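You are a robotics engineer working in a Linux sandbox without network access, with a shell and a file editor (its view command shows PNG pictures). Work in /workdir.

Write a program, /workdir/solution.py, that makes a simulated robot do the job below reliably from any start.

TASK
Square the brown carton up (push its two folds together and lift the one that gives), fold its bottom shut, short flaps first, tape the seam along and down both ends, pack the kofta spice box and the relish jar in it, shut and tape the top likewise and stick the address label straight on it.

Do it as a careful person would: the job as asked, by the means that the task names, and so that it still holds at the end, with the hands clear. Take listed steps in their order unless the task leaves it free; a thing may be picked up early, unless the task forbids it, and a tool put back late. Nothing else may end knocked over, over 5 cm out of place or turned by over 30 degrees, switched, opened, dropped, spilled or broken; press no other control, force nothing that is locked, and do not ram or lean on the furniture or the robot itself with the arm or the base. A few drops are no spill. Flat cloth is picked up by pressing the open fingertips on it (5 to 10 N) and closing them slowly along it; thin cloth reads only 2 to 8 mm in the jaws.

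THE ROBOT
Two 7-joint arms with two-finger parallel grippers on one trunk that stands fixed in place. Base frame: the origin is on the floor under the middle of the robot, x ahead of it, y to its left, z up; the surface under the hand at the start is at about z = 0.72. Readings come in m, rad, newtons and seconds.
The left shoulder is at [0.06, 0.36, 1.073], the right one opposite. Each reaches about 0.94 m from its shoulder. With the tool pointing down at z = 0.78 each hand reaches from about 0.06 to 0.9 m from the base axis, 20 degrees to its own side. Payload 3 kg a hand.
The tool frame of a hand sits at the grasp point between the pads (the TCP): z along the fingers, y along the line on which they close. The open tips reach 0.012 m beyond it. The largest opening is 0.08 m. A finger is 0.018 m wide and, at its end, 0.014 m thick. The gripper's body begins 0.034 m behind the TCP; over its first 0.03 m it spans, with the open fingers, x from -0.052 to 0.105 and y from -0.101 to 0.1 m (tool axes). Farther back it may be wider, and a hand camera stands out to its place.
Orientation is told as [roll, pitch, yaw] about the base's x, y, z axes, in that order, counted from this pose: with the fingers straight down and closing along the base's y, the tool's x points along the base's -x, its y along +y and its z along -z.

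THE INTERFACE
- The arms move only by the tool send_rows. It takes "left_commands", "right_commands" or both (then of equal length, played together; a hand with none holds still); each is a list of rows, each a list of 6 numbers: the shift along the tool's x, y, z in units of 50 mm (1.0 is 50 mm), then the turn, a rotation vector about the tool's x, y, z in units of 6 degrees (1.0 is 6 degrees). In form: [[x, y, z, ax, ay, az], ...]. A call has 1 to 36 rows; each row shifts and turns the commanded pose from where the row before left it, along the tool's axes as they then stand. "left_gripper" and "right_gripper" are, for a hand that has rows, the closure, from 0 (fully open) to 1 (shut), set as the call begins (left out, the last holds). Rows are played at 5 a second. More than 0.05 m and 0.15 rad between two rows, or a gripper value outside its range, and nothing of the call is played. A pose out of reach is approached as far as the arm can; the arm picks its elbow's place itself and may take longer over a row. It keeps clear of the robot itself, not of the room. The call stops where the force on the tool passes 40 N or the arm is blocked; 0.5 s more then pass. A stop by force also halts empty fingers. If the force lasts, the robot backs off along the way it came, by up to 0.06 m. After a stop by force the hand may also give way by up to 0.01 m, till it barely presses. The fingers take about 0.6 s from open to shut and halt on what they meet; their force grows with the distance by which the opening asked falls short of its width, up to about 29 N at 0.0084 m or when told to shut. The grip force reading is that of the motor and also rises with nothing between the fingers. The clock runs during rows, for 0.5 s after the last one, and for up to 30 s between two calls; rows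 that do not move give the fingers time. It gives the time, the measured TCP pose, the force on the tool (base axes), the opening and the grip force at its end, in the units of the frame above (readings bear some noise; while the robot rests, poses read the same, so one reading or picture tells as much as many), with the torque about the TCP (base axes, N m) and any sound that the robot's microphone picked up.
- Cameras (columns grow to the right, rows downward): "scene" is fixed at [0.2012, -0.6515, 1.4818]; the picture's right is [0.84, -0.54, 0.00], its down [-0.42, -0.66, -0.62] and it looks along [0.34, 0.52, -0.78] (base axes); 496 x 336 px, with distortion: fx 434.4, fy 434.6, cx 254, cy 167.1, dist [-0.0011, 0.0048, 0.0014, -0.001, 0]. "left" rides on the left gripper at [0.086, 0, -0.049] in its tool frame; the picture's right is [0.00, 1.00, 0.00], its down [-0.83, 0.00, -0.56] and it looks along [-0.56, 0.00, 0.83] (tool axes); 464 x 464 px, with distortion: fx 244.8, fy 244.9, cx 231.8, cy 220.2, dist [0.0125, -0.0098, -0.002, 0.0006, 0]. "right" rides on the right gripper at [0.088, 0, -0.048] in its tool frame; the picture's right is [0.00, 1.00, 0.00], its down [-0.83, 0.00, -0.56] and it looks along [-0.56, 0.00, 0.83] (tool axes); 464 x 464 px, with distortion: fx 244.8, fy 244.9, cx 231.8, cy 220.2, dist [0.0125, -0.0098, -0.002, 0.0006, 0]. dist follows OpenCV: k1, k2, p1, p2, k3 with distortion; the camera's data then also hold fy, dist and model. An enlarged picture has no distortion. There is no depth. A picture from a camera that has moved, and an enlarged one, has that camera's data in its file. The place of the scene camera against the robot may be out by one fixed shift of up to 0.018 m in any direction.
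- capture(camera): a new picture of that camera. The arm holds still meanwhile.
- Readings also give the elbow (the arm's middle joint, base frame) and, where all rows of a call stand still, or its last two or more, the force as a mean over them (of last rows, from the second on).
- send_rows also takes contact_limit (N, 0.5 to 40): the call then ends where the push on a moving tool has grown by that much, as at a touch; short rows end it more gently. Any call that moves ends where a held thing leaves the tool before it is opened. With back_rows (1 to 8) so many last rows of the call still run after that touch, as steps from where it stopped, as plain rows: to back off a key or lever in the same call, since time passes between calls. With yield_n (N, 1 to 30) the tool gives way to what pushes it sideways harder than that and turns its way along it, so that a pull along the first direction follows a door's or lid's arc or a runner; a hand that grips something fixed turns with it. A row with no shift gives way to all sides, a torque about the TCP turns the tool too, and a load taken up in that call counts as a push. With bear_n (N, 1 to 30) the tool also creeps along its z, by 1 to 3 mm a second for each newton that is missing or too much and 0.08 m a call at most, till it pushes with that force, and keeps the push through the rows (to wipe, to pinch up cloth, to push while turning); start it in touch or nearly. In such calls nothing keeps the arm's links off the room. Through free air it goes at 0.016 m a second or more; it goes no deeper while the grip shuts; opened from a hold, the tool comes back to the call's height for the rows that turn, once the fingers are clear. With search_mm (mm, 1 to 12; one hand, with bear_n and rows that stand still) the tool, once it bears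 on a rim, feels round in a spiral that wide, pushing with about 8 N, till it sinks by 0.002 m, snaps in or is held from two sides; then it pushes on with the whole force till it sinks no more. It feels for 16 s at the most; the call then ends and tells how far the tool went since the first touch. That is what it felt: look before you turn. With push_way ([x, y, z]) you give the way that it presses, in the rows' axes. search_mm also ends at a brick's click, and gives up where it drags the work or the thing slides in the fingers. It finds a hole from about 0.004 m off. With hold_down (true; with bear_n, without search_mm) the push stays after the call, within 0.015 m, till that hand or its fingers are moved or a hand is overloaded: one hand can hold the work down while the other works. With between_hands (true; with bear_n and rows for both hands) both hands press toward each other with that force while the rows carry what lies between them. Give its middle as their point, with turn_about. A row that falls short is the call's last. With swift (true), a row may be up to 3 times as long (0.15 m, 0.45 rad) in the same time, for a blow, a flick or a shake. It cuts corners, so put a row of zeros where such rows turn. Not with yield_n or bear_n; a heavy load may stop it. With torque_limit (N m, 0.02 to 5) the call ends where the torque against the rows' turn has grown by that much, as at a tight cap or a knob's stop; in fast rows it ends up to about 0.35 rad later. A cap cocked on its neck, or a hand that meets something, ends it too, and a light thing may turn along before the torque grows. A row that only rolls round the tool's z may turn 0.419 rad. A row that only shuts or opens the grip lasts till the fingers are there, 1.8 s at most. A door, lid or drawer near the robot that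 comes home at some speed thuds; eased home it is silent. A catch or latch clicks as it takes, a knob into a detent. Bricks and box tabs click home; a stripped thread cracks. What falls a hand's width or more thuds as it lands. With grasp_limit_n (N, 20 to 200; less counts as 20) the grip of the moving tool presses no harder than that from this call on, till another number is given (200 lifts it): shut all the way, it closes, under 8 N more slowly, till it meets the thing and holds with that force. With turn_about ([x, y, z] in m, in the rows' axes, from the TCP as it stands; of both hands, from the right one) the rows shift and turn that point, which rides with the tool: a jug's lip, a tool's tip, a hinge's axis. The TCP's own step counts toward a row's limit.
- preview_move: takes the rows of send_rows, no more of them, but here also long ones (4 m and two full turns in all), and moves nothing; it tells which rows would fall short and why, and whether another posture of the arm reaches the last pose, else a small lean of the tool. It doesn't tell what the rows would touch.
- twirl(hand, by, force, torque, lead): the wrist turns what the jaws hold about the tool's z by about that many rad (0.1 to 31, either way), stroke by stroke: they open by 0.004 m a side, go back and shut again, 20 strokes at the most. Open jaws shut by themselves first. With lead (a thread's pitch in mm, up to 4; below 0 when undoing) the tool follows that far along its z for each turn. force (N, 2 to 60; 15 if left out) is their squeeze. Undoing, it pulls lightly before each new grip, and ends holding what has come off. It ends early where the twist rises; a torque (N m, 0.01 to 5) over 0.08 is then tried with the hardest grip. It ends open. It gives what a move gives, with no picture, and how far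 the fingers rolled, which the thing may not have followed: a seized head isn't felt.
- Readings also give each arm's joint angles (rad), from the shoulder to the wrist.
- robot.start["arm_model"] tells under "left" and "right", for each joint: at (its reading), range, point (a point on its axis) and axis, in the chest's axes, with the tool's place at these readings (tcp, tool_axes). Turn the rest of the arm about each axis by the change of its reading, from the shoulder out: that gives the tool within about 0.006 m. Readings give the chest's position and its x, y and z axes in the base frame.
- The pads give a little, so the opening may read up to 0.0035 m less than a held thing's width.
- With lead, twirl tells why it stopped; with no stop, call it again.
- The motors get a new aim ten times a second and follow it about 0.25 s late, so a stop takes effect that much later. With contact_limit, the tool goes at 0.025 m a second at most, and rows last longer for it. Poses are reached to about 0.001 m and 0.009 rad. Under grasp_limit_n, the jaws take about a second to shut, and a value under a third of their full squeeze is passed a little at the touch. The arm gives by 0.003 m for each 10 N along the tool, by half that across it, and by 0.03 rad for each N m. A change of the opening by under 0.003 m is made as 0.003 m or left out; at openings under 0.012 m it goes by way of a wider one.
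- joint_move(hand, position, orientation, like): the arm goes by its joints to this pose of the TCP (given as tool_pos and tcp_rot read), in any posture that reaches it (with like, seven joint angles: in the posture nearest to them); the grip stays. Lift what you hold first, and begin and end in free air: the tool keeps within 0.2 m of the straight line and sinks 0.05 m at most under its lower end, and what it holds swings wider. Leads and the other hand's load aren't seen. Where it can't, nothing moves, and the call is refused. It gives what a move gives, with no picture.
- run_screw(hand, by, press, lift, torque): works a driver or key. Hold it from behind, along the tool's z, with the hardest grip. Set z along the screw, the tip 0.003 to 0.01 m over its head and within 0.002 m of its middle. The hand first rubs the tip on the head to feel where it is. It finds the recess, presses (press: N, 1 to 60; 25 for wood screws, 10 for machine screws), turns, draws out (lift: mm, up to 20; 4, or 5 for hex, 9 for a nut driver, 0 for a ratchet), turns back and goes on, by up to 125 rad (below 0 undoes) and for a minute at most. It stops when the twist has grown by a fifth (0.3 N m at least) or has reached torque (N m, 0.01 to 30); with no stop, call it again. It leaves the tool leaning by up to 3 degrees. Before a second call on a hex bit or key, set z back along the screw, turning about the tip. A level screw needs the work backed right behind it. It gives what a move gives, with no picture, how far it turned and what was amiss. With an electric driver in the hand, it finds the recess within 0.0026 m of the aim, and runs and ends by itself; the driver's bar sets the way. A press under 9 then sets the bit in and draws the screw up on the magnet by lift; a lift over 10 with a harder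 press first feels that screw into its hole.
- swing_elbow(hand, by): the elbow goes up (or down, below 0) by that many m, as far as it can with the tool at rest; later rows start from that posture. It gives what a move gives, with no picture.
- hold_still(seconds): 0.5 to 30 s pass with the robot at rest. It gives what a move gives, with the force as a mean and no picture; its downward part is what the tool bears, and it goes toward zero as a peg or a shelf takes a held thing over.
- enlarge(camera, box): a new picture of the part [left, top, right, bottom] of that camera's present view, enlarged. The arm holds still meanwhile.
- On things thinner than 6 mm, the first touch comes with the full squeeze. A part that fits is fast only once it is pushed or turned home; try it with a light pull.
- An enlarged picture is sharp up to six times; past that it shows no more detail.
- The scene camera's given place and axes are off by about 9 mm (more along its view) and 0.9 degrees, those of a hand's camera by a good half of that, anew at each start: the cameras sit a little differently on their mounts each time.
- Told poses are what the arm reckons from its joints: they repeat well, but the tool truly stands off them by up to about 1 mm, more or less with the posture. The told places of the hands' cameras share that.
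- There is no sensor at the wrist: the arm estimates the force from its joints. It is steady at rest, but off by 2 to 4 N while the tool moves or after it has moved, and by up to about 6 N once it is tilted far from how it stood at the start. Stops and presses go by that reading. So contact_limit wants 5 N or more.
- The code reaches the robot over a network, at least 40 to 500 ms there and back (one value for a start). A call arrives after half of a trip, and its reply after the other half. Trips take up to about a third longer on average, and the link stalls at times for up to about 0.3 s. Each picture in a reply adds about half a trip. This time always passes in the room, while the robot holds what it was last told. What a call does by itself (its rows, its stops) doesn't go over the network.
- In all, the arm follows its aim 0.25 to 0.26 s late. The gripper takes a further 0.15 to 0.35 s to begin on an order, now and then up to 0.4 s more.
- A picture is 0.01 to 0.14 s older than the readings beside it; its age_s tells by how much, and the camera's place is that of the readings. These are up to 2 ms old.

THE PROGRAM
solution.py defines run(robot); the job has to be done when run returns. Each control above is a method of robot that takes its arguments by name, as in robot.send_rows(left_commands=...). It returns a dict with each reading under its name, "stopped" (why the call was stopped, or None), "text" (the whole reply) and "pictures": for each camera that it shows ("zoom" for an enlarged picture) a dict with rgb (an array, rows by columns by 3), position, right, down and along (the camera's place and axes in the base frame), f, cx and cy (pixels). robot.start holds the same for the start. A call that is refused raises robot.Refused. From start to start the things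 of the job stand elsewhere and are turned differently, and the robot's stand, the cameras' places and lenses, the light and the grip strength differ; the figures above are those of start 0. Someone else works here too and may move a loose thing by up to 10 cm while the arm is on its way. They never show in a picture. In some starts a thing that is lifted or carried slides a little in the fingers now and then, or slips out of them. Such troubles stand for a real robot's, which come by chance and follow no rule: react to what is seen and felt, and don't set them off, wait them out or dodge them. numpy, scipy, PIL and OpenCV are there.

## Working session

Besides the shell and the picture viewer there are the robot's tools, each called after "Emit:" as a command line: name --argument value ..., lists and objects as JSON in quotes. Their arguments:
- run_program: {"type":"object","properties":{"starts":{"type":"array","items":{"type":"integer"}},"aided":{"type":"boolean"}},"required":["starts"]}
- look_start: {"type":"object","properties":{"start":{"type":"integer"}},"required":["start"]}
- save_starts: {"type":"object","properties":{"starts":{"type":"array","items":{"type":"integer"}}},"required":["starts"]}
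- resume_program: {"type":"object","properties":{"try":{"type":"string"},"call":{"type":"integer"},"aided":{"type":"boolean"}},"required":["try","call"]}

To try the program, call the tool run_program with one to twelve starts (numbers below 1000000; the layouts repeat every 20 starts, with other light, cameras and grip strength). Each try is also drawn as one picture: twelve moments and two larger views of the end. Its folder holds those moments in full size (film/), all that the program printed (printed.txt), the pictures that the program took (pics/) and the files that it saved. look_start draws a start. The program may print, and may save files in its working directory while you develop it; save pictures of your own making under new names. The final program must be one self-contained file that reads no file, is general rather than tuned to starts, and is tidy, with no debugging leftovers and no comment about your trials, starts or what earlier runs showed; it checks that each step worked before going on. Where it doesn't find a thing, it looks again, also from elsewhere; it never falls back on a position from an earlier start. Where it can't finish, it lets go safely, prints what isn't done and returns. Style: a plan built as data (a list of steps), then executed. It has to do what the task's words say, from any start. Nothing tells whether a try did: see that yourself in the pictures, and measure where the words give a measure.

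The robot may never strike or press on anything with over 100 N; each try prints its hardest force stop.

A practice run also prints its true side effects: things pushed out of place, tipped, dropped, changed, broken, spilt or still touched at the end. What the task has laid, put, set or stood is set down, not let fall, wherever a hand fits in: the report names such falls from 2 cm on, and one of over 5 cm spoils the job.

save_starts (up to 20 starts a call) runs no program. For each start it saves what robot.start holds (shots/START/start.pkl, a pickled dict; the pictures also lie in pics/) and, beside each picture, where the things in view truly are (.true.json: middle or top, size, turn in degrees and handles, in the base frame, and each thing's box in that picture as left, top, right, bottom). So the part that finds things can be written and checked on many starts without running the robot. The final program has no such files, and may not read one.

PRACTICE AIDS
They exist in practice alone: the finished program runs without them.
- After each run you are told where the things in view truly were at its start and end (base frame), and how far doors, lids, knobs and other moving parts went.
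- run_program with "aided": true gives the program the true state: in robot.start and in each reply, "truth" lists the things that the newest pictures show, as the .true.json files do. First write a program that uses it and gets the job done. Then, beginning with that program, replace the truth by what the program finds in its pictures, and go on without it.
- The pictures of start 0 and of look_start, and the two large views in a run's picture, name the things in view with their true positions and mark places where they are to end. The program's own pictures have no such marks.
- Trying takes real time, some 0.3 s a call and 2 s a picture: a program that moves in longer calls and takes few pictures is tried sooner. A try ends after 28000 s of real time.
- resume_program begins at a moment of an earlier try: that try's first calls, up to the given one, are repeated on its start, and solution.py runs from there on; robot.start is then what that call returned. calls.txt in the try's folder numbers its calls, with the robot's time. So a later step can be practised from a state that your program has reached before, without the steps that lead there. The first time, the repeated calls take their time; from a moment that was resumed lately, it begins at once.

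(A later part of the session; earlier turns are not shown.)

```bash
cd /workdir/dev/src; cat m_close.py p_pack.py y_plan.py; cd ..; cat tail.py build.py lg.sh
```

```text
# ---------------------------------------------------------------- steps: flaps and tape

def fold_by_edge(job, hand, flap, start):
    """Takes a long flap by its edge and folds it flat; the push is mostly downward, so the carton stays put."""
    arms = job.arms

    def on_edge(angle, push=0.0015):
        return flap.on_edge(angle, hand_axes(flap.out, lean=np.interp(angle, (-20, 0, 60), (33, 25, 35))), push)

    arms.fly(hand, on_edge(start, -0.008).raised(0.05), on_edge(start, -0.008), grip=1, step=0.03, rest=1)
    arms.go(hand, on_edge(start), step=0.005, rest=2)
    arms.go(hand, *map(on_edge, np.arange(start + 3, 60, 3)), step=0.005)
    arms.go(hand, *[flap.on_face(angle, radius, hand_axes(flap.out, lean=38))
                    for angle, radius in ((65, 0.062), (75, 0.05), (85, 0.045), (92, 0.042))], step=0.006, rest=2)


def fold_long_flaps(job, start):
    """The left hand holds the short flaps down while the right folds one long flap; then it folds the other."""
    arms, carton = job.arms, job.carton
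    right, left = (Flap.long(carton, job.rim, side) for side in (-1, 1))
    holding = tip_at(carton.at(0, 0.03, job.rim - 0.008), hand_axes(carton.across, lean=12))
    arms.fly_both([holding.raised(0.14), Pose(right.hinge + right.out * 0.08 + Z * 0.17, hand_axes(right.out, lean=25))],
                  (holding.raised(0.06), None), grips=(0, 1), step=0.03)
    arms.go("left", holding, step=0.006, rest=2)
    fold_by_edge(job, "right", right, start)
    arms.go("left", holding.raised(0.04), holding.raised(0.13), step=0.02)
    fold_by_edge(job, "left", left, start)
    arms.go_both([arms.aim[hand].moved(Z * 0.09 + flap.out * 0.02) for hand, flap in zip(HANDS, (left, right))], step=0.015)
    job.measure_standing((50, 60, 50, 60))


def hold_seam(job, along):
    """The left fingers, one on each long flap, press them flat."""
    pose = astride_seam(job.carton, job.rim, along)
    job.arms.fly("left", pose.raised(0.13), pose.raised(0.055), grip=0)
    job.arms.go("left", pose, step=0.006, rest=1)


def measure_gun_grip(job):
    """How the gun lies in the right hand, since it may have slid or turned between the fingers."""
    hand = job.arms.pose("right")

    def grip(values):
        return Pose(GUN_GRIP.p + vec(values[0], 0, values[1]), turn(Y, values[2]) @ GUN_GRIP.R)

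    def faces(values):
        axes = hand.R @ grip(values).R.T
        return gun_faces(hand.p - axes @ grip(values).p, axes, ((-0.11, GUN_HANDLE[0][1]), *GUN_HANDLE[1:]))

    values, found = fit_outline([job.look("right")], Outline(faces, GUN.contrast), (0, 0, 0), (0.01, 0.01, 8), (30, 18, 10, 6, 4))
    if found < 0.3:
        pass
    return GUN_GRIP


def tape_seam(job):
    """Runs the gun up the far end, along the seam and down the near end, cuts the tape and lays the gun back."""
    arms, carton = job.arms, job.carton
    aside = Pose(carton.at(0, 0.26, job.rim + 0.17), hand_axes(carton.across))
    wall, top = END + ROLLER_RADIUS, CARD / 2 + ROLLER_RADIUS

    def roll(*ways, **options):
        arms.go("right", *[gun_on(carton, job.rim, *way, grip) for way in ways], **options)

    arms.fly("right", PARK["right"])
    rest = take(job, "gun", "right", moving_grasps)
    hold_seam(job, -0.085)
    above = gun_on(carton, job.rim, wall + 0.015, 0.04, 92)
    arms.rise("right", height=above.p[2])
    arms.fly("right", above.moved(-carton.across * 0.12 - carton.along * 0.08), above, step=0.035, spin=6, rest=1)
    grip = measure_gun_grip(job)

    roll((wall + 0.012, -0.06, 92), step=0.02)
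    roll((wall - 0.012, -0.06, 92), step=0.004, rest=1)
    roll((wall - 0.012, -0.005, 92), step=0.005, rest=1)
    roll((wall + 0.004, 0, 92), (wall, 0.021, 90), (0.104, 0.021, 85), step=0.005)
    roll((0.104, top - 0.002, 85), step=0.003, rest=1)
    arms.go("left", arms.aim["left"].raised(0.08))
    arms.fly("left", aside)
    roll((0.1, top - 0.004, 60), (0.09, top - 0.005, 50), step=0.005, spin=4)
    roll((0, top - 0.005, 50), (-0.085, top - 0.005, 42), step=0.008)
    hold_seam(job, 0.05)
    roll((-0.11, top - 0.004, 38), (-0.124, top - 0.003, 38), (-0.132, 0.003, 38), (-0.132, -0.008, 38), step=0.004)
    roll((0.006 - wall, -0.008, 38), step=0.003, rest=1)
    roll((0.006 - wall, -0.058, 38), step=0.005, rest=1)
    arms.heard = ""
    roll((0.005 - wall, -0.058, 48), (0.001 - wall, -0.058, 57), spin=3, rest=2)
    roll((-wall - 0.02, -0.058, 50), (-wall - 0.02, 0.05, 50), step=0.015)
    job.look("right")
    arms.go("left", arms.aim["left"].raised(0.08))
    arms.fly("left", aside)
    arms.go("right", arms.aim["right"].moved(-carton.across * 0.15 + carton.along * 0.05))
    arms.fly("right", rest.at_height(0.98), step=0.035, spin=6)
    set_down(job, rest)
    job.note("gun", job.places["gun"])
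    job.measure_standing(SHUT)


def splay_long_flaps(job):
    """Bends the long flaps outward, to make way for the hand that packs."""
    arms = job.arms
    flaps = [Flap.long(job.carton, job.rim, side) for side in (1, -1)]

    def inside(angle, gap=0.0):
        return [flap.on_face(angle, 0.062, hand_axes(flap.out, lean=15), -1, gap) for flap in flaps]

    arms.fly_both([pose.raised(0.06) for pose in inside(0, 0.012)], grips=(1, 1), rest=2)
    arms.go_both(inside(0, 0.012), step=0.03)
    arms.go_both(*map(inside, np.arange(0, -101, -10)), step=0.008, rest=1)
    arms.go_both(*map(inside, (-80, -60, -40)), step=0.025)
    job.measure_standing((-50, 0, -50, 0))


def fold_short_flap(job, hand, end):
    """One hand folds a short top flap in, past level, so that it springs back no farther than half way."""
    arms, carton = job.arms, job.carton
    flap, camera_way = Flap.short(carton, job.rim, end), carton.across * (1 if hand == "left" else -1)

    def folding(angle, push=0.0015):
        R = turn(np.cross(Z, camera_way), -8) @ hand_axes(camera_way, flap.out, np.clip(90 - angle, 0, 25))
        return flap.on_edge(angle, R, push) if angle < 66 else flap.on_face(angle, np.interp(angle, (105, 120), (0.062, 0.052)), R)

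    arms.fly_both([folding(0, -0.008).raised(0.07) if each == hand else PARK[each] for each in HANDS], grips=(1, 1))
    arms.go(hand, folding(0, -0.008), step=0.03, rest=1)
    arms.go(hand, folding(0), step=0.005, rest=2)
    arms.go(hand, *map(folding, np.arange(3, 121, 3)), step=0.006, rest=2)
    arms.go(hand, *map(folding, (100, 80)), folding(50, -0.01), folding(50, -0.01).raised(0.08), step=0.02)
    job.measure_standing((-50, 62, -50, 62 if end < 0 else 0))


def raise_long_flaps(job):
    """Both hands stand the splayed long flaps up again."""
    arms = job.arms
    flaps = [Flap.long(job.carton, job.rim, side) for side in (1, -1)]

    def outside(angle, gap=0.0):
        return [flap.beside_edge(angle, gap) for flap in flaps]

    arms.fly_both([pose.raised(0.1) for pose in outside(-55, 0.012)], outside(-55, 0.012), grips=(1, 1))
    arms.go_both(*map(outside, np.arange(-50, 6, 5)), step=0.007, rest=2)
    arms.go_both(outside(-20), outside(-40), step=0.02)
    job.measure_standing((-16, 62, -16, 62))

# ---------------------------------------------------------------- steps: packing and labelling

def pack(job, name, side):
    """The right hand stands the thing on the carton's floor, against the long wall on that side."""
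    arms = job.arms
    if handy(job, name, job.places[name]) < 0.008:
        arms.fly("right", PARK["right"])
        relocate(job, name, np.concatenate([block.points() for block in job.shapes["carton"]]))
    arms.fly("left", ASIDE)
    take(job, name, "right", packing_grasps)
    arms.rise("right", height=1.0)
    job.look("right")
    out = job.carton.across * side
    half = JAR_RADIUS if name == "jar" else BOX_SIZE[0] / 2
    pose = packing_grasp(name, job.carton.shifted(0, side * (WIDTH / 2 - half - 0.002)), out, FLOOR)
    inward = pose.moved(-out * 0.009)
    arms.fly("right", inward.at_height(1.0), step=0.035, rest=1)
    job.look("right")
    arms.go("right", inward.raised(0.075), pose.raised(0.05), step=0.02)
    set_down(job, pose)
    arms.go("right", pose.raised(0.05), inward.raised(0.1), step=0.02)
    job.measure_standing((-50, 0, -50, 0))


def stick_label(job):
    """The left hand peels the label off and lays its free end on the lid; the right presses and wipes it on."""
    arms, carton = job.arms, job.carton
    label = job.places["label"]
    arms.fly_both([tip_at(label.at(-0.1, 0, 0.98), pitched(label.along, 55)), PARK["right"]], grips=(0.55, 1), rest=1)
    label = job.seek("label", [job.look("left")], near=label)
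    pinch = tip_at(label.at(0.017 - LABEL_LENGTH / 2, 0, LABEL_Z), pitched(label.along, 40))
    arms.fly("left", pinch.moved(Z * 0.1 - label.along * 0.04), pinch.moved(-label.along * 0.04))
    arms.go("left", pinch, step=0.015, rest=1)
    arms.go("left", grip=1, rest=4)
    arms.go("left", *[pinch.moved(Z * up - label.along * back) for back, up in ((0.005, 0.01), (0.015, 0.03), (0.03, 0.06), (0.05, 0.12))],
            step=0.008, rest=1)
    job.look("left")

    def holding(along, up, pitch):
        return tip_at(carton.at(along, LABEL_ACROSS, job.rim + CARD / 2 + up), pitched(carton.along, pitch))

    def pinning(up):
        return touching(carton.at(0.022, LABEL_ACROSS - 0.004, job.rim + CARD / 2 + up), Z,
                        hand_axes(heading(carton.yaw + 112), lean=-38))

    def wiping(along, up):
        return touching(carton.at(along, LABEL_ACROSS, job.rim + CARD / 2 + up), Z, hand_axes(-carton.along, lean=-25))

    arms.rise("left", height=1.0)
    arms.fly("left", holding(-0.035, 0.17, 30), holding(-0.035, 0.1, 30), step=0.03, rest=2)
    job.look("left")
    arms.go("left", *[holding(*way) for way in ((-0.035, 0.06, 30), (-0.045, 0.045, 33), (-0.051, 0.03, 36), (-0.054, 0.018, 39))],
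            step=0.006, spin=3, rest=1)
    beside = pinning(0.012).moved(-carton.across * 0.12)
    arms.fly("right", beside.raised(0.12), beside, pinning(0.012))
    arms.go("right", pinning(-0.003), step=0.004, rest=1)
    arms.go("left", grip=0.9, rest=3)
    arms.go("left", holding(-0.07, 0.026, 39), holding(-0.1, 0.04, 39), step=0.006)
    arms.go("left", holding(-0.1, 0.1, 45).moved(carton.across * 0.1))
    arms.fly("left", PARK["left"])
    arms.go("right", pinning(0.06))
    for grip in (1, 0.52):
        arms.fly("right", wiping(0.034, 0.06), wiping(0.034, 0.01), grip=grip, rest=2)
        arms.go("right", wiping(0.034, -0.002), step=0.004, rest=1)
        arms.go("right", wiping(-0.074, -0.002), step=0.012, rest=1)
        arms.go("right", wiping(-0.074, 0.06))
    job.measure_standing(SHUT)

# ---------------------------------------------------------------- the plan

class Step(NamedTuple):
    name: str
    action: Callable
    arguments: tuple = ()
    tries: int = 1


PLAN = [
    Step("look over the table", survey, tries=2),
    Step("make room", clear_room, tries=4),
    Step("lay the flat carton clear", slide_flat),
    Step("square the carton up", square_up, tries=3),
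    Step("stand it bottom up", stand_up),
    Step("fold the bottom's short flaps", fold_short_flaps_together),
    Step("turn it for taping", turn_to_work),
    Step("fold the bottom's long flaps", fold_long_flaps, (0,)),
    Step("tape the bottom", tape_seam),
    Step("turn it upright", turn_over),
    Step("spread the top open", splay_long_flaps),
    Step("pack the spice box", pack, ("box", -1), tries=4),
    Step("pack the relish jar", pack, ("jar", 1), tries=4),
    Step("fold the top's far short flap", fold_short_flap, ("right", 1)),
    Step("fold the top's near short flap", fold_short_flap, ("left", -1)),
    Step("raise the top's long flaps", raise_long_flaps),
    Step("fold the top's long flaps", fold_long_flaps, (-16,)),
    Step("tape the top", tape_seam),
    Step("stick the label on", stick_label),
]


def let_go(job):
    """Sets down what is held, takes the hands up and looks where it has come to stand."""
    arms = job.arms
    if job.held:
        name, hand, rest = job.held
        if arms.aim[hand].p[2] > rest.p[2] + 0.05:
            arms.rise(hand, height=0.98)
            arms.fly(hand, rest.at_height(0.98), step=0.035, spin=6)
        set_down(job, rest)
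        arms.go(hand, rest.raised(0.14), rest=1)
        if name != "carton":
            job.seek(name, [job.look(hand)], near=job.places[name])
    arms.rise()


def perform(job, step):
    for tries_left in reversed(range(step.tries)):
        try:
            return step.action(job, *step.arguments)
        except Trouble:
            let_go(job)
            if not tries_left:
                raise


def run(robot):
    job = Job(robot)
    for number, step in enumerate(PLAN):
        try:
            perform(job, step)
        except (Trouble, robot.Refused) as trouble:
            print(f"Stopped: {trouble}. Not done:", "; ".join(later.name for later in PLAN[number:]))
            return
    print("The carton is packed, taped and labelled.")

# ======== development tail
import sys, pickle, time, base64, traceback
np.set_printoptions(precision=4, suppress=True, linewidth=200)
TRUTH={}; _log=open('log.txt','w'); _st=dict(calls=CALL0,pic=0,job=None,step=0)
def log(*a): print(*a,file=_log,flush=True)
def _r(v,k=1,f='.0f'): return ' '.join('?' if x is None else format(x*k,f) for x in v)
def tcarton(full=False):
    T=TRUTH; c=T.get('brown carton')
    if not c: return ''
    f=lambda n: T.get('brown carton '+n,{}).get('now'); S=('left','right','front','back')
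    w=f('left wall') or f('right wall')
    r=f"c {_r(c['centre'],1000)} y{c['yaw']:.0f} t{c['tilt']} w{_r([w])} b {_r([f(s+' bottom flap') for s in S])} t {_r([f(s+' top flap') for s in S])}".replace(' -0 ',' 0 ').replace(' -0 ',' 0 ').replace('b 90 90 90 90 ','')
    if r==_st.get('tc') and not full: return '='
    _st['tc']=r; return r
def _where():
    out=[]; f=sys._getframe(2)
    while f and f.f_code.co_name not in ('perform','_perform'):
        if f.f_code.co_name not in ('follow','go','go_both','fly','fly_both','picture','look','_look','look_from','<listcomp>','<dictcomp>') : out.append(f'{f.f_code.co_name}:{f.f_lineno}')
        f=f.f_back
    return '<'.join(out[:2])
def swivel(h,o):
    R_=Rotation.from_euler('xyz',o[h+'_tcp_rot']).as_matrix()@FINGERS_DOWN; a=unit(vec(*o[h+'_tool_pos'])-R_[:,2]*.21-SHOULDER[h]); side=unit(np.cross(Z,a)); up=np.cross(a,side); e=vec(*o[h+'_elbow'])-SHOULDER[h]
    return np.degrees(np.arctan2(e@side*(1 if h=='left' else -1),e@up))
class Proxy:
    def __init__(s,robot): s._r=robot; s.start=robot.start; s.Refused=robot.Refused; s._note(robot.start)
    def _note(s,o):
        t=o.get('truth') or []
        for x in (t.get('things',[]) if isinstance(t,dict) else t): TRUTH[x['name']]=x
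    def __getattr__(s,n):
        def call(**kw):
            o=getattr(s._r,n)(**kw); _st['calls']+=1; s._note(o); _st['last']=o
            if n not in ('capture','enlarge','preview_move'):
                m=f"{_st['calls']} {o['time']:.0f}s {_where()}"
                for h in HANDS:
                    if h+'_commands' in kw or kw.get('hand')==h:
                        q=vec(*o[h+'_joint angles']); lo,hi=JR[h]; g=np.minimum(q-lo,hi-q)
                        m+=f" |{h[0].upper()} {_r(o[h+'_tool_pos'],1000)} F {_r(o[h+'_wrist_force'])} w{o[h+'_width']*1000:.1f} e{swivel(h,o):.0f}"+(f" j{g.argmin()+1}:{g.min():.2f}" if g.min()<0.3 else '')
                m+=' | '+tcarton()+' '+' '.join(l for l in o['text'].split('\n') if l.startswith('heard') or 'out of reach' in l)+(' STOP '+o['stopped'][:90] if o['stopped'] else '')
                J=_st['job']; H=J and J.held
                if H and H[0]!='carton':
                    g=TRUTH.get({'jar':'relish jar','box':'kofta spice box','gun':'red tape gun'}[H[0]]); h=H[1]
                    if g and g is not _st.get('lastg'):
                        _st['lastg']=g; R_=Rotation.from_euler('xyz',o[h+'_tcp_rot']).as_matrix()@FINGERS_DOWN; d=R_.T@(vec(*g['centre'])-o[h+'_tool_pos'])
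                        if np.abs(d-_st.get('inhand',9)).max()>0.0025: m+=f" inhand {_r(d,1000)} t{g.get('tilt')}"; _st['inhand']=d
                for n_ in ('kofta spice box','relish jar','red tape gun','address label','label feeder','leaflet'):
                    g=TRUTH.get(n_)
                    if g:
                        k_=n_.split()[-1]; now=vec(*g['centre']); old=_st.get(k_)
                        if old is not None and np.linalg.norm(now-old)>0.004 and not (H and H[0]==k_): m+=f" *{k_} {_r(now,1000)} y{g['yaw']:.0f} t{g.get('tilt')}"
                        _st[k_]=now
                log(m)
            return o
        return call
_lo=vec(-2.86,-1.73,-2.86,0.105,-2.86,-0.576,-3.648); JR=JOINT_RANGES
_look0=Job.look; VIEWS=[]
def _look(job,hand):
    v=_look0(job,hand); _st['pic']+=1; name=f"v{_st['calls']:03d}{hand[0]}"
    if SAVE_VIEWS:
        p=dict(_st['last']['pictures'][hand]); p['rgb']=cv2.imencode('.png',p['rgb'])[1]
        pickle.dump(dict(p=p,T=dict(TRUTH),mount=job.mounts[hand],grey=v.grey,free=np.packbits(v.free),pose={h:tuple(job.arms.pose(h)) for h in HANDS},where=_where()),open(name+'.pkl','wb'))
    log('   look',name,_where()); return v
Job.look=_look
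_fit0=fit_outline
def fit_outline(*a,**k):
    v,f=_fit0(*a,**k); w=_where()
    if not w.startswith('find'): log('   fit',w,np.round(v,4),f'{f:.2f}')
    return v,f
def _plain(x):
    if isinstance(x,Place): return ('Place',tuple(x))
    if isinstance(x,Pose): return ('Pose',tuple(x))
    if isinstance(x,Block): return ('Block',tuple(x))
    if isinstance(x,list): return [_plain(v) for v in x]
    if isinstance(x,tuple): return ('tuple',[_plain(v) for v in x])
    if isinstance(x,dict): return {k:_plain(v) for k,v in x.items()}
    return x
def _rich(x):
    if isinstance(x,tuple) and len(x)==2 and isinstance(x[0],str): return tuple(_rich(x[1])) if x[0]=='tuple' else {'Place':Place,'Pose':Pose,'Block':Block}[x[0]](*x[1])
    if isinstance(x,list): return [_rich(v) for v in x]
    if isinstance(x,dict): return {k:_rich(v) for k,v in x.items()}
    return x
def true_place(name):
    n,d={'carton':('brown carton',0),'label':('address label',90),'jar':('relish jar',0),'box':('kofta spice box',0),'gun':('red tape gun',0),'leaflet':('leaflet',90)}.get(name,('',0))
    if n not in TRUTH: return None
    g=TRUTH[n]; p=Place(*g['centre'][:2],g['yaw']+d)
    if name=='carton' and g['centre'][2]>0.76:
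        w=TRUTH.get(n+' left wall',TRUTH.get(n+' right wall',{})).get('now',90); s=1 if g['centre'][2]>0.81 else -1
        return p.shifted(0.075*cos(w),s*(0.0018+0.075*sin(w)))
    return p.shifted(-0.0965) if name=='leaflet' else p
def errs(job):
    s=''
    for name,p in job.places.items():
        t=true_place(name)
        if t is None: s+=f' {name}=({p.x:.3f},{p.y:.3f},{p.yaw:.0f})'; continue
        d=p.axes.T@(p.at()-t.at())*1000; s+=f' {name}=({p.x:.3f},{p.y:.3f},{p.yaw:.0f})[{d[0]:.0f},{d[1]:.0f}'+('' if name=='jar' else f',{wrap(p.yaw-t.yaw,180):.0f}')+']'
    return s
_perform0=perform
def _perform(job,step):
    k=FULL.index(step)
    if STATE and _st['job'] is None:
        st=_rich(pickle.loads(base64.b64decode(STATE))); job.arms.aim=st.pop('aim'); job.__dict__.update(st)
    _st['job']=job; t0=time.process_time(); log(f"== {k} {step.name} (call {_st['calls']})")
    pickle.dump((_st['calls'],_plain(dict({a:b for a,b in job.__dict__.items() if a!='arms'},aim=job.arms.aim))),open(f'state{k}.pkl','wb'))
    if k>=UPTO: raise Trouble('end of the practice')
    def action(job,*a):
        try: return step.action(job,*a)
        except Exception as e:
            log('!! TROUBLE',repr(e)[:200],traceback.extract_tb(e.__traceback__)[-1].lineno)
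            if not isinstance(e,Trouble): log(traceback.format_exc())
            raise
    try: _perform0(job,step._replace(action=action))
    finally:
        if AIDED_LOOK and TRUTH: job.arms.robot.capture(camera='scene')
        log(f'   cpu {time.process_time()-t0:.0f}s',errs(job),'|',tcarton(True)); pickle.dump(TRUTH,open(f'truth{k}.pkl','wb'))
perform=_perform; FULL=list(PLAN)+[Step('end',None)]; PLAN=FULL[FIRST:min(UPTO,len(PLAN))+1]; UPTO=min(UPTO,len(FULL)-1)
_run0=run; _print=print
def run(robot):
    globals()['print']=lambda *a,**k: _print(*a,**k) if k else _print(' '.join(map(str,a))[:150])
    try: _run0(Proxy(robot))
    except Exception as e: _print('CRASH',repr(e)[:150]); log(traceback.format_exc())
"""build.py final | build.py [upto] [try step]"""
import sys,glob,pickle,base64,numpy as np
src=''.join(open(f).read().rstrip('\n')+'\n\n' for f in sorted(glob.glob('/workdir/dev/src/[a-y]_*.py'))).rstrip('\n')+'\n'
a=sys.argv[1:]
if a[:1]!=['final']:
    upto=int(a[0]) if a else 99; first=0; state=''; call=0
    if len(a)>1:
        first=int(a[2]); call,st=pickle.load(open(f'/workdir/runs/{a[1]}/state{first}.pkl','rb')); state=base64.b64encode(pickle.dumps(st)).decode()
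        print('resume',a[1],'call',call)
    m=pickle.load(open('/workdir/shots/1/start.pkl','rb'))['arm_model']
    jr={h:np.array(m[h]['range']).T.tolist() for h in ('left','right')}
    src+=f"\nUPTO={upto}; FIRST={first}; CALL0={call}; STATE={state!r}; SAVE_VIEWS=True; AIDED_LOOK=True; JOINT_RANGES={jr}\n"+open('/workdir/dev/tail.py').read()
    import os
    if os.path.exists('/workdir/dev/extra.py'): src+=open('/workdir/dev/extra.py').read()
compile(src,'solution.py','exec'); open('/workdir/solution.py','w').write(src); print(len(src.split('\n')),'lines')
#!/bin/bash
# lg.sh [dir-pattern] [from step] [to step]
cd /workdir/runs; d=$(ls -d ${1:-}*_start* 2>/dev/null | tail -1); [ -d "$1" ] && d=$1; echo $d
awk -v a=${2:-0} -v b=${3:-99} '/^== /{k=$2} k>=a&&k<=b' $d/log.txt | grep -v -E "^ +look|watch:|^[0-9]+ [0-9]+s rise:" | sed -E 's/<action:[0-9]+//; s/ -0( |$)/ 0\1/g; s/ -0( |$)/ 0\1/g; s/ (label|gun|leaflet)=\([^)]*\)(\[[^]]*\])?//g' | cut -c1-${W:-210}
```

```bash
cd /workdir/dev; ./lg.sh 075 11 12; ./lg.sh 073 11 13; ls /workdir/runs | tail -8; cat dry.py | head -120
```

```text
075_start21
== 11 pack the spice box (call 181)
182 410s pack:1462 |R 452 -520 1080 F 1 2 -2 w80.0 e7 | = 
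183 416s take:1113<relocate:1152 |L 514 174 896 F -1 2 -2 w63.0 e4 | = 
   fit confirm:986<take:1115 [ 0.5081  0.1581 68.2642] 0.81
185 418s take:1117<relocate:1152 |L 515 174 816 F -1 2 -2 w63.0 e11 | = 
   fit confirm:986<take:1115 [ 0.5074  0.1586 67.9355] 0.51
187 421s take:1117<relocate:1152 |L 515 174 755 F -2 0 -3 w63.0 e14 | = 
188 424s take:1120<relocate:1152 |L 515 174 756 F -2 0 -4 w44.2 e14 | =  inhand -11 0 19 t0
189 425s take:1126<relocate:1152 |L 515 174 786 F -4 1 -3 w44.2 e13 | = 
191 432s relocate:1166<pack:1463 |L 499 148 978 F -1 -2 -1 w44.2 e-18 | = 
192 434s set_down:1136<relocate:1167 |L 500 146 775 F -1 1 -2 w44.2 e-14 j3:0.01 | = 
193 436s set_down:1137<relocate:1167 |L 500 147 755 F -1 0 -1 w44.2 e-19 j3:0.02 | =  STOP stopped in row 1 (left hand): the force on the tool changed by as much as was asked; the c
194 438s set_down:1138<relocate:1167 |L 500 146 755 F -1 -1 -2 w63.4 e-19 j3:0.02 | = 
195 440s relocate:1168<pack:1463 |L 500 151 897 F -1 0 -1 w63.4 e-21 | = 
198 446s pack:1464 |L 299 680 1100 F 0 0 -2 w63.4 e-2 | = 
199 452s take:1113<pack:1465 |R 521 146 891 F 0 0 0 w63.0 e13 | = 
   fit confirm:986<take:1115 [ 0.516   0.1471 -0.3556] 0.42
201 454s take:1117<pack:1465 |R 519 147 811 F 2 0 -2 w63.0 e15 | = 
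   fit confirm:986<take:1115 [ 0.5162  0.1468 -0.4266] 0.55
203 458s take:1117<pack:1465 |R 519 146 750 F -1 0 1 w63.0 e15 | = 
204 460s take:1120<pack:1465 |R 519 146 751 F -1 0 0 w44.2 e15 | =  inhand -9 0 7 t0
205 462s take:1126<pack:1465 |R 520 146 781 F -2 0 -4 w44.2 e15 | = 
209 469s pack:1472 |R 530 -203 999 F 0 -1 -3 w44.2 e1 | = 
211 473s pack:1474 |R 533 -211 806 F 0 0 -1 w44.2 e6 | = 
212 474s set_down:1136<pack:1475 |R 533 -212 777 F 0 1 0 w44.2 e6 | = 
213 476s set_down:1137<pack:1475 |R 536 -208 762 F 0 -1 -3 w44.2 e6 | c 486 -110 772 y24 t90 w88 t 2 0 -50 -51  STOP stopped in row 1 (right hand): the arm was blocked (forearm on something outside); the com
!! TROUBLE Trouble('stopped in row 1 (right hand): the arm was blocked (forearm on something outside); the commanded pose is now the measured one') 669
214 477s set_down:1137<let_go:1565 |R 538 -204 763 F 0 -2 -2 w44.2 e6 | c 485 -111 774 y24 t90 w88 t 5 0 -50 -51  STOP stopped in row 1 (right hand): the arm was blocked (forearm on something outside); the com
   cpu 2s  carton=(0.520,-0.179,24)[1,0,0] jar=(0.429,0.242,0)[3,-4] box=(0.516,0.147,-0)[-22,349,65] | c 485 -111 774 y24 t90 w88 t 5 0 -50 -51
073_start1
== 11 pack the spice box (call 178)
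179 400s pack:1441 |R 452 -519 1080 F -1 2 2 w79.8 | c 485 -106 772 y25 t90 w88 t 0 0 -51 -51 
180 405s take:1110<relocate:1148 |L 514 176 895 F -1 0 0 w63.4 | = 
182 407s take:1115<relocate:1148 |L 513 176 814 F 0 0 -1 w63.4 | =  *box 455 135 740 y66 t0
185 413s seek:976<still_there:1099 |L 426 100 1093 F 0 1 0 w63.4 |R 452 -518 1080 F -1 -1 1 w79.8 | = 
!! TROUBLE Trouble('the box has been moved') 1113
187 418s pack:1443 |L 298 680 1095 F 0 -1 -1 w63.4 | = 
188 422s take:1110<pack:1444 |R 419 115 892 F -1 0 1 w63.0 | = 
190 424s take:1115<pack:1444 |R 419 117 812 F -1 -2 0 w63.0 | = 
192 428s take:1115<pack:1444 |R 419 116 752 F -1 -2 3 w63.0 | = 
193 430s take:1118<pack:1444 |R 418 116 752 F 0 -2 2 w44.1 | = 
194 432s take:1122<pack:1444 |R 418 116 782 F -2 -1 -2 w44.1 | =  *box 420 121 770 y66 t0
198 439s pack:1451 |R 530 -198 998 F 0 1 -3 w44.1 | =  *box 528 -194 986 y115 t0
200 443s pack:1453 |R 533 -207 809 F -1 0 -2 w44.1 | =  *box 531 -203 797 y115 t0
201 444s set_down:1132<pack:1454 |R 533 -207 779 F 0 -1 -1 w44.1 | =  *box 531 -203 767 y115 t0
202 445s set_down:1133<pack:1454 |R 534 -205 759 F -2 -2 -1 w44.1 | c 484 -106 772 y25 t90 w88 t 1 0 -51 -51  *box 532 -201 747 y115 t0
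203 447s set_down:1134<pack:1454 |R 534 -206 759 F -1 0 0 w63.2 | = 
204 449s pack:1455 |R 530 -199 859 F -1 -1 -2 w63.2 | = 
   cpu 3s  carton=(0.519,-0.175,25)[-1,-1,-0] jar=(0.429,0.240,0)[0,-4] box=(0.421,0.120,66)[249,232,-49] | c 484 -106 772 y25 t90 w88 t 1 0 -51 -51
== 12 pack the relish jar (call 209)
210 460s pack:1443 |L 299 679 1095 F 0 0 0 w80.0 | = 
211 465s take:1110<pack:1444 |R 430 241 909 F 0 -1 -1 w72.0 | = 
213 466s take:1115<pack:1444 |R 428 246 829 F 0 0 -1 w72.0 | = 
215 470s take:1115<pack:1444 |R 427 246 770 F -1 0 0 w72.0 | = 
216 472s take:1118<pack:1444 |R 427 246 770 F -1 0 -1 w51.4 | = 
217 473s take:1122<pack:1444 |R 428 245 799 F -1 -1 -4 w51.4 | =  *jar 430 243 781 y52 t0
221 484s pack:1451 |R 504 -139 999 F 0 1 2 w51.4 | =  *jar 502 -136 981 y-153 t0
223 487s pack:1453 |R 499 -131 828 F 0 -2 2 w51.4 | c 483 -103 772 y25 t90 w88 t 1 0 -50 -51  *jar 497 -127 811 y-153 t0
224 488s set_down:1132<pack:1454 |R 499 -131 798 F -2 -1 3 w51.4 | =  *jar 497 -128 780 y-153 t0
225 490s set_down:1133<pack:1454 |R 499 -130 776 F 0 -1 3 w51.4 | =  *jar 497 -127 758 y-153 t0
226 492s set_down:1134<pack:1454 |R 499 -130 776 F -1 -1 5 w72.5 | = 
227 494s pack:1455 |R 503 -139 877 F 0 -1 2 w72.5 | = 
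   cpu 1s  carton=(0.517,-0.172,25)[-1,-1,-0] jar=(0.427,0.245,0)[-70,372] box=(0.421,0.120,66)[247,229,-49] | c 483 -103 772 y25 t90 w88 t 1 0 -50 -51
== 13 fold the top's far short flap (call 232)
233 504s fold_short_flap:1413 |L 399 250 1077 F 0 -1 -1 w0.0 |R 628 -117 981 F -1 -2 1 w0.0 | = 
234 506s fold_short_flap:1414 |R 628 -117 910 F -1 -1 1 w0.0 | = 
235 508s fold_short_flap:1415 |R 625 -119 906 F -1 1 10 w0.0 | = 
236 516s fold_short_flap:1416 |R 557 -161 828 F 3 1 4 w0.0 | c 473 -108 772 y24 t90 w88 t 1 97 -50 -51  *box 521 -203 744 y115 t0 *jar 486 -132 756 y-153 t0
237 518s fold_short_flap:1416 |R 568 -156 806 F -4 -2 3 w0.0 | c 479 -105 772 y25 t90 w88 t 1 123 -50 -51  *box 527 -201 744 y115 t0 *jar 493 -129 756 y-152 t0
238 521s fold_short_flap:1417 |R 575 -141 966 F -2 -3 0 w0.0 | c 479 -105 772 y25 t90 w88 t 1 65 -50 -51 
   cpu 1s  carton=(0.513,-0.174,25)[-2,-0,-0] jar=(0.427,0.245,0)[-66,374] box=(0.421,0.120,66)[251,226,-49] | c 479 -105 772 y25 t90 w88 t 1 65 -50 -51
068_start18
069_start1
070_start1
071_start1
072_start1
073_start1
074_start1
075_start21
"""dry run on known layouts: no physics, no pictures; reports joint limits and clearances. dry.py layouts..."""
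from lays import *
import kin, traceback
ARM={h:kin.Arm(h) for h in HANDS}
class Mock:
    class Refused(Exception): pass
    def __init__(s,k):
        s.start=pickle.load(open(f'/workdir/shots/{k}/start.pkl','rb')); s.o=dict(s.start); s.q={h:vec(*s.start[h+'_joint angles']) for h in HANDS}
        s.P={h:Pose(vec(*s.start[h+'_tool_pos']),Rotation.from_euler('xyz',s.start[h+'_tcp_rot']).as_matrix()@FINGERS_DOWN) for h in HANDS}; s.t=0; s.bad={}; s.n=0
    def flag(s,kind,val):
        f=sys._getframe(2)
        while f.f_code.co_name in ('follow','go','go_both','fly','fly_both','rise','look_from','roll'): f=f.f_back
        key=(s.step,f'{f.f_code.co_name}:{f.f_lineno}',kind); s.bad[key]=min(s.bad.get(key,9),val)
    def send_rows(s,**kw):
        hs=[h for h in HANDS if h+'_commands' in kw]; s.n+=1; s.t+=.8
        for h in hs:
            g=kw.get(h+'_gripper')
            if g is not None:
                w=0.08*(1-g); J=s.job
                if g==1 and J.held and J.held[1]==h: w=THICKNESS.get(J.held[0],.003)
                elif g==1: w=.003
                s.o[h+'_width']=w
        rows=list(zip(*[kw[h+'_commands'] for h in hs]))
        for i,rr in enumerate(rows):
            s.t+=.2
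            for h,r in zip(hs,rr):
                r=vec(*r); assert np.linalg.norm(r[:3])<=1 and np.linalg.norm(r[3:])*6<8.59
                p,R=s.P[h]; s.P[h]=Pose(p+R@r[:3]*.05,R@Rotation.from_rotvec(r[3:]*6,degrees=True).as_matrix())
            if not KIN: continue
            for h in hs:
                p,R=s.P[h]; last=s.__dict__.setdefault('last',{}).get(h)
                if last is not None and i<len(rows)-1 and np.linalg.norm(last.p-p)<.025 and np.abs(last.R-R).max()<.1: continue
                s.last[h]=s.P[h]; a=ARM[h]; q,e1,e2=a.ik(s.q[h],p,R,8); 
                if e1>.002: q,e1,e2=a.ik(q,p,R,20)
                if e1>.002:
                    for q1 in (s.q[h],a.q0):
                        q2=a.ik(q1,p,R,60)
                        if q2[1]<e1-.001: q,e1,e2=q2
                        if e1<.002: break
                if e1<.002 and q[3]>.35: s.q[h]=q
                m=np.minimum(q-a.lo,a.hi-q)
                if e1+e2*.002>.003: s.flag(h[0]+'REACH'+f'j{m.argmin()+1}',-e1-e2*.002)
                elif m.min()<.08: s.flag(h[0]+f'j{m.argmin()+1}',m.min())
                pts=hand_points([s.P[h]],round(s.o[h+'_width'],2)); o=[x for x in HANDS if x!=h][0]
                for name,sh in s.job.shapes.items():
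                    if name!='carton' and name not in s.free and not (name in('jar','box','gun') and np.linalg.norm(p[:2]-s.job.places[name][:2])<.06):
                        c=clearance(pts,sh)
                        if c<.005: s.flag(h[0]+'-'+name,c)
                c=clearance(pts,hand_blocks(s.P[o],s.o[o+'_width']))
                if c<.015: s.flag('hands',c)
                A,B=a.fk(q)[2],ARM[o].fk(s.q[o])[2]
                d=min(np.linalg.norm(u-v) for u in (A[3],A[4],(A[3]+A[4])/2) for v in (B[3],B[4],(B[3]+B[4])/2))
                if d<.215: s.flag('arms',d)
        for h in HANDS: s.o[h+'_tool_pos']=s.P[h].p; s.o[h+'_tcp_rot']=Rotation.from_matrix(s.P[h].R@FINGERS_DOWN).as_euler('xyz')
        return dict(s.o,stopped=None,text='heard: rip, snap')
def _seek(job,name,views=(),near=None,roughly=False): job.note(name,job.places[name]); return job.places[name]
def _ml(job,guess,shear): job.watch(guess.at(z=TABLE+.17)); job.note('carton',guess); return 88
def _ms(job,flaps,shear=88,guess=None):
    p=guess or job.carton; job.watch(p.at(z=job.rim)); half=SIDE+FLAP*sin(max(0,-min(flaps))); job.note('carton',p,[Block.standing(p,(-END,END),(-half,half),(0,job.rim+FLAP-TABLE))]); return shear,np.array(flaps)
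import lib; lib.measure_gun_grip=lambda job: GUN_GRIP
Job.look=lambda job,hand: None; Job.confirm=lambda job,name,hand: None; Job.seek=_seek; Job.measure_lying=_ml; Job.measure_standing=_ms
if os.path.exists('dry_extra.py'): exec(open('dry_extra.py').read())
KIN=sys.argv[1]=='kin'; L=layouts(); ims=[]
for k in (map(int,sys.argv[2:]) if sys.argv[2:] else range(20)):
    r=Mock(k); job=r.job=Job(r); P=dict(L[k]); job.table=P.pop('table'); t0=time.time(); r.step=0; r.free=()
    for n,p in P.items(): job.note(n,p)
    job.arms.fly_both([PARK[h] for h in HANDS]); ex=[]; moves=0; before=dict(job.places)
    for r.step,st in list(enumerate(PLAN))[1:]:
        r.free=('label',) if 'label' in st.name else ()
        try: st.action(job,*st.arguments)
        except Exception as e: print('  EXC',st.name,repr(e)); traceback.print_exc(limit=-2); break
        for n in ('jar','box'):
            if job.places[n]!=before[n]: moves+=1; ex.append((block_faces(n,job.places[n]),(0,0,255) if r.step<3 else (200,0,200)))
        before=dict(job.places)
    S_=job.spots; fixed=[b for n in ('label','gun','leaflet') for b in blocks_of(n,P[n])]; w=S_['work']
    print(k,f"slide {S_['square'].distance(P['carton'])*1000:.0f} sq {clearance(placed(squaring_room(),S_['square']),fixed)*1000:.0f} stand {np.round(S_['stand'][:2],2)} work {np.round(w,3)} room {clearance(w.at(z=0)+working_room(w.yaw),fixed)*1000:.0f} reach {reach_margin('right',taping_extremes(w,RIM_INVERTED)+taping_extremes(w,RIM_UPRIGHT))*1000:.0f} moves {moves} t={r.t:.0f}s cpu {time.time()-t0:.0f}",'; '.join(f'{a} {b} {c} {v:.3f}' for (a,b,c),v in r.bad.items()),flush=True)
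    ex+=[(lying_faces(S_['square']),(0,120,0)),(standing_faces((*w,90,*OPEN),RIM_INVERTED),(0,0,0)),(standing_faces((*S_['stand'],90,*OPEN),RIM_INVERTED),(0,160,160))]
    im=paint(L[k],ex); cv2.putText(im,str(k),(5,20),0,.6,(0,0,0)); ims.append(im)
save(ims,5)
```

```bash
cd /workdir/dev; cat kin.py; cat lays.py | head -40; cat lib.py | head -40; ls /workdir/start0/pics
```

```text
from base import *
import pickle
_s=pickle.load(open('/workdir/shots/1/start.pkl','rb'))
class Arm:
    def __init__(s,h,start=_s):
        m=start['arm_model'][h]; s.at=V(*m['at']); s.lo,s.hi=np.array(m['range']).T
        s.P=np.array(m['point']); s.A=np.array([unit(a) for a in m['axis']]); s.t=V(*m['tcp']); s.R=np.array(m['tool_axes'])
        s.C=V(*start['chest position']); s.q0=V(*start[h+'_joint angles'])
        s.R=s.R.T if np.abs(s.R.T-rpy_to_R(start[h+'_tcp_rot'])).sum()<np.abs(s.R-rpy_to_R(start[h+'_tcp_rot'])).sum() else s.R
    def fk(s,q):
        R=np.eye(3); t=s.C.copy(); pts=[]; ax=[]
        Rs=Rot.from_rotvec(s.A*(q-s.at)[:,None]).as_matrix()
        for i in range(7):
            pts.append(R@s.P[i]+t); ax.append(R@s.A[i])
            t=t+R@(s.P[i]-Rs[i]@s.P[i]); R=R@Rs[i]
        return R@s.t+t,R@s.R,np.array(pts),np.array(ax)
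    def ik(s,q,p,R,n=30,null=0.05):
        q=q.copy()
        for it in range(n):
            pc,Rc,pts,ax=s.fk(q)
            e=np.r_[p-pc,0.3*Rot.from_matrix(R@Rc.T).as_rotvec()]
            J=np.vstack([np.cross(ax,pc-pts).T,0.3*ax.T])
            m=np.minimum(q-s.lo,s.hi-q); w=np.clip(m/0.3,0.02,1)
            Jw=J*w; dq=w*(Jw.T@np.linalg.solve(Jw@Jw.T+1e-4*np.eye(6),e))
            if it<n-6:
                g=1/np.maximum(q-s.lo,0.05)**2-1/np.maximum(s.hi-q,0.05)**2
                v=np.linalg.svd(J)[2][-1]; dq+=v*np.clip(null*(v@g),-0.02,0.02)
            dq*=min(1,0.2/max(np.abs(dq).max(),1e-9))
            q=np.clip(q+dq,s.lo,s.hi)
        pc,Rc,pts,ax=s.fk(q)
        return q,np.linalg.norm(p-pc),np.degrees(np.linalg.norm(Rot.from_matrix(R@Rc.T).as_rotvec()))
    def follow(s,q,way,step=0.04,turn=8,show=False,n=10):
        p,R=s.fk(q)[:2]; worst=(9,None); err=0
        for k,(p1,R1) in enumerate(way):
            rv=Rot.from_matrix(R.T@R1).as_rotvec(); m=max(1,int(np.ceil(max(np.linalg.norm(p1-p)/step,np.degrees(np.linalg.norm(rv))/turn))))
            for i in range(1,m+1):
                q,e1,e2=s.ik(q,p+(p1-p)*i/m,R@Rot.from_rotvec(rv*i/m).as_matrix(),n)
                mg=np.minimum(q-s.lo,s.hi-q); err=max(err,e1+e2*0.002)
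                if mg.min()<worst[0]: worst=(round(mg.min(),2),int(mg.argmin())+1,k)
            p,R=p1,R1
            if show: pts=s.fk(q)[2]; print(k,q.round(2),'err',round(e1,4),round(e2,1),'elbow',pts[3].round(2),'wrist',pts[4].round(2))
        return q,worst,round(err,4)
if __name__=='__main__':
    L,Rr=Arm('left'),Arm('right')
    print(L.fk(V(-0.583, 1.08, 1.372, 1.625, -0.024, 1.218, -0.62))[:3]); print(Rr.fk(V(-0.372, 0.49, 0.105, 1.552, 0.552, 1.946, -1.534))[:3])
    c=V(0.554,-0.316,0.7985); a=-Y; Rc=np.column_stack([a,np.cross(Z,a),Z]); dn=(-0.012,0.04); U=(-1,1); al=43
    for arm,sd in ((L,-1),(Rr,1)):
        print(arm.follow(arm.q0,[squeeze_pose(c+Z*z,Rc,sd,dn,U,al,-0.02) for z in (0.12,0.1,0.05,0)]+[squeeze_pose(V(0.55,-0.2,0.89),rot(a,-t)@Rc,sd,dn,U,al,0) for t in (0,30,60,90)],show=True))
from lib import *
import json,os
EDGE={0:(.354,.398),1:(.354,.394),2:(.302,.398),3:(.306,.446),4:(.302,.346),5:(.354,.498),6:(.402,.446),7:(.302,.346),8:(.302,.446),9:(.406,.394),18:(.402,.394)}
def layouts():
    L={}
    for k in range(20):
        T={}
        for f in glob.glob(f'/workdir/shots/{k}/pics/*.true.json'):
            for x in json.load(open(f))['things']: T[x['name']]=x
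        if k<10: T.update(pickle.load(open(f'/workdir/runs/052_start{k}/L3.pkl','rb'))[1])
        P={n:true_place(T,n) for n in ('carton','label','gun','leaflet','jar','box')}
        if k in EDGE: P['table']=Place(*EDGE[k])
        for f in sorted(glob.glob('/workdir/runs/*_start*/state1.pkl')):
            if int(f.split('_start')[1].split('/')[0])%20==k:
                for n,v in pickle.load(open(f,'rb'))[1]['places'].items():
                    if P.get(n) is None: P[n]=Place(*v[1])
        if k==11 and not P['gun']: P['gun']=Place(.452,-.475,31)
        if k==6 and not P['leaflet']: P['leaflet']=Place(.83,-.25,0)
        P.setdefault('table',None)
        if P['table'] is None: P['table']=Place(round((P['carton'].x-.2)/.05)*.05+(.05 if k==11 else 0),.4)
        if P['gun'] is None: P['gun']=Place(P['carton'].x,-.62,15)
        if P['leaflet'] is None: P['leaflet']=Place(P['carton'].x+.22,-.25,0)
        L[k]=P
    return L
S=290
def px(p): return np.rint(np.stack([(0.55-p[...,1])*S,(1.05-p[...,0])*S],-1)*16).astype(np.int32)
def paint(P,extra=()):
    im=np.full((int(.85*S),int(1.35*S),3),235,np.uint8); t=P['table']
    cv2.fillConvexPoly(im,px(quad(t.at(),t.along*.9,-t.across*1.4)),(190,190,190),shift=4)
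    for f in lying_faces(P['carton']): cv2.fillConvexPoly(im,px(f),(190,150,100),shift=4)
    for n,c in (('leaflet',(255,255,255)),('label',(60,60,70)),('gun',(200,40,40)),('jar',(250,220,0)),('box',(230,140,0))):
        for f in block_faces(n,P[n]): cv2.fillConvexPoly(im,px(f),c,shift=4)
    for faces,c in extra:
        for f in faces: cv2.polylines(im,[px(f)],True,c,1,cv2.LINE_AA,4)
    for x,y in ((.5,0),(.5,-.2),(.5,-.4)): cv2.circle(im,tuple(int(v) for v in px(vec(x,y,0))//16),1,(0,0,255))
    im[0]=0; im[:,0]=0
    return im
if __name__=='__main__':
    ims=[]
    for k,P in layouts().items():
import glob,pickle,sys,time
exec(compile(''.join(open(f).read().rstrip('\n')+'\n\n' for f in sorted(glob.glob('/workdir/dev/src/[a-y]_*.py'))),'/workdir/solution.py','exec'))
np.set_printoptions(precision=4, suppress=True, linewidth=200)
CAM_P,CAM_R=CAMERA
def mkview(p,mount=None,grey=None,opening=0.08):
    v=View(p,np.zeros(6) if mount is None else mount,grey); R=v.told_axes@CAM_R.T; v.hide(hand_blocks(Pose(v.told_place-R@CAM_P,R),opening,False)); return v
def true_place(T,name):
    n,d={'carton':('brown carton',0),'label':('address label',90),'jar':('relish jar',0),'box':('kofta spice box',0),'gun':('red tape gun',0),'leaflet':('leaflet',90)}[name]
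    if n not in T: return None
    p=Place(*T[n]['centre'][:2],T[n]['yaw']+d)
    return p.shifted(-0.0965) if name=='leaflet' else p
def err(name,p,t):
    if p is None: return f'{name}:NONE'
    if t is None: return f'{name}:?'
    d=t.axes.T@(p.at()-t.at())*1000
    return f'{name}:{d[0]:.1f},{d[1]:.1f},'+('' if name=='jar' else f'{wrap(p.yaw-t.yaw,180):.1f}')
def draw(v,faces,im=None,col=(0,255,0),sc=1):
    if im is None: im=cv2.resize(np.clip(v.rgb*120,0,255).astype(np.uint8),None,fx=sc,fy=sc,interpolation=cv2.INTER_CUBIC)
    for f in faces: cv2.polylines(im,[np.rint(((v.project(f)+.5)*sc-.5)*16).astype(np.int32)],True,col,1,cv2.LINE_AA,4)
    return im
def save(ims,cols=3,name='/tmp/m.png'):
    ims=list(ims)+[ims[0]*0]*(-len(ims)%cols)
    cv2.imwrite(name,np.vstack([np.hstack(ims[i:i+cols]) for i in range(0,len(ims),cols)])[...,::-1])
000_left.json
000_left.png
000_right.json
000_right.png
000_scene.json
000_scene.png
```

```bash
cd /workdir/runs; ls 075_start21 075_start21/film 075_start21/pics | head -80; ls 065_start1/pics | tail -20
```

```text
075_start21:
calls.txt
film
film.png
log.txt
pics
printed.txt
solution.py
state0.pkl
state1.pkl
state10.pkl
state11.pkl
state2.pkl
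state3.pkl
state4.pkl
state5.pkl
state6.pkl
state7.pkl
state8.pkl
state9.pkl
truth0.pkl
truth1.pkl
truth10.pkl
truth11.pkl
truth2.pkl
truth3.pkl
truth4.pkl
truth5.pkl
truth6.pkl
truth7.pkl
truth8.pkl
truth9.pkl
v002l.pkl
v003r.pkl
v005r.pkl
v007r.pkl
v009r.pkl
v012l.pkl
v014l.pkl
v016l.pkl
v020l.pkl
v022l.pkl
v032l.pkl
v037r.pkl
v043r.pkl
v058l.pkl
v059r.pkl
v071l.pkl
v072r.pkl
v080l.pkl
v081r.pkl
v093l.pkl
v094r.pkl
v110l.pkl
v111r.pkl
v115r.pkl
v117r.pkl
v120r.pkl
v127r.pkl
v144r.pkl
v154l.pkl
v155r.pkl
v170l.pkl
v171r.pkl
v179l.pkl
v180r.pkl
v184l.pkl
v186l.pkl
v196l.pkl
v200r.pkl
v202r.pkl
v208r.pkl
v210r.pkl

075_start21/film:
00_0s.png
01_33s.png
02_61s.png
03_89s.png
04_122s.pngls: cannot access '065_start1/pics': No such file or directory
```

```bash
cd /workdir/runs; ls 075_start21/film 075_start21/pics | tail -22 | tr '\n' ' '; ls 073_start1/film | tr '\n' ' '; ls -d 06* | tr '\n' ' '
```

```text
210_left.json 210_left.png 211_right.json 211_right.png 212_scene.json 212_scene.png 215_left.json 215_left.png 217_left.json 217_left.png 228_left.json 228_left.png 232_right.json 232_right.png 234_right.json 234_right.png 241_right.json 241_right.png 243_right.json 243_right.png 248_scene.json 248_scene.png 00_343s.png 01_363s.png 02_397s.png 03_423s.png 04_456s.png 05_484s.png 06_525s.png 07_548s.png 08_595s.png 09_604s.png 10_649s.png 11_649s.png 060_start21 061_start21 062_start21 063_start21 064_start21 065_start21 066_start21 067_start10 067_start11 067_start12 067_start13 067_start14 067_start15 067_start16 067_start17 067_start18 067_start19 068_start18 069_start1 
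```

```bash
cd /workdir/runs; python -c "
import cv2,numpy as np
a=cv2.imread('075_start21/pics/248_scene.png'); b=cv2.imread('073_start1/film/05_484s.png'); print(a.shape,b.shape)
a=cv2.resize(a,None,fx=1.6,fy=1.6,interpolation=cv2.INTER_CUBIC); b=cv2.resize(b,(a.shape[1],int(b.shape[0]*a.shape[1]/b.shape[1])))
cv2.imwrite('/tmp/m.png',np.vstack([a,b]))"
```

```text
(336, 496, 3) (400, 640, 3)
```

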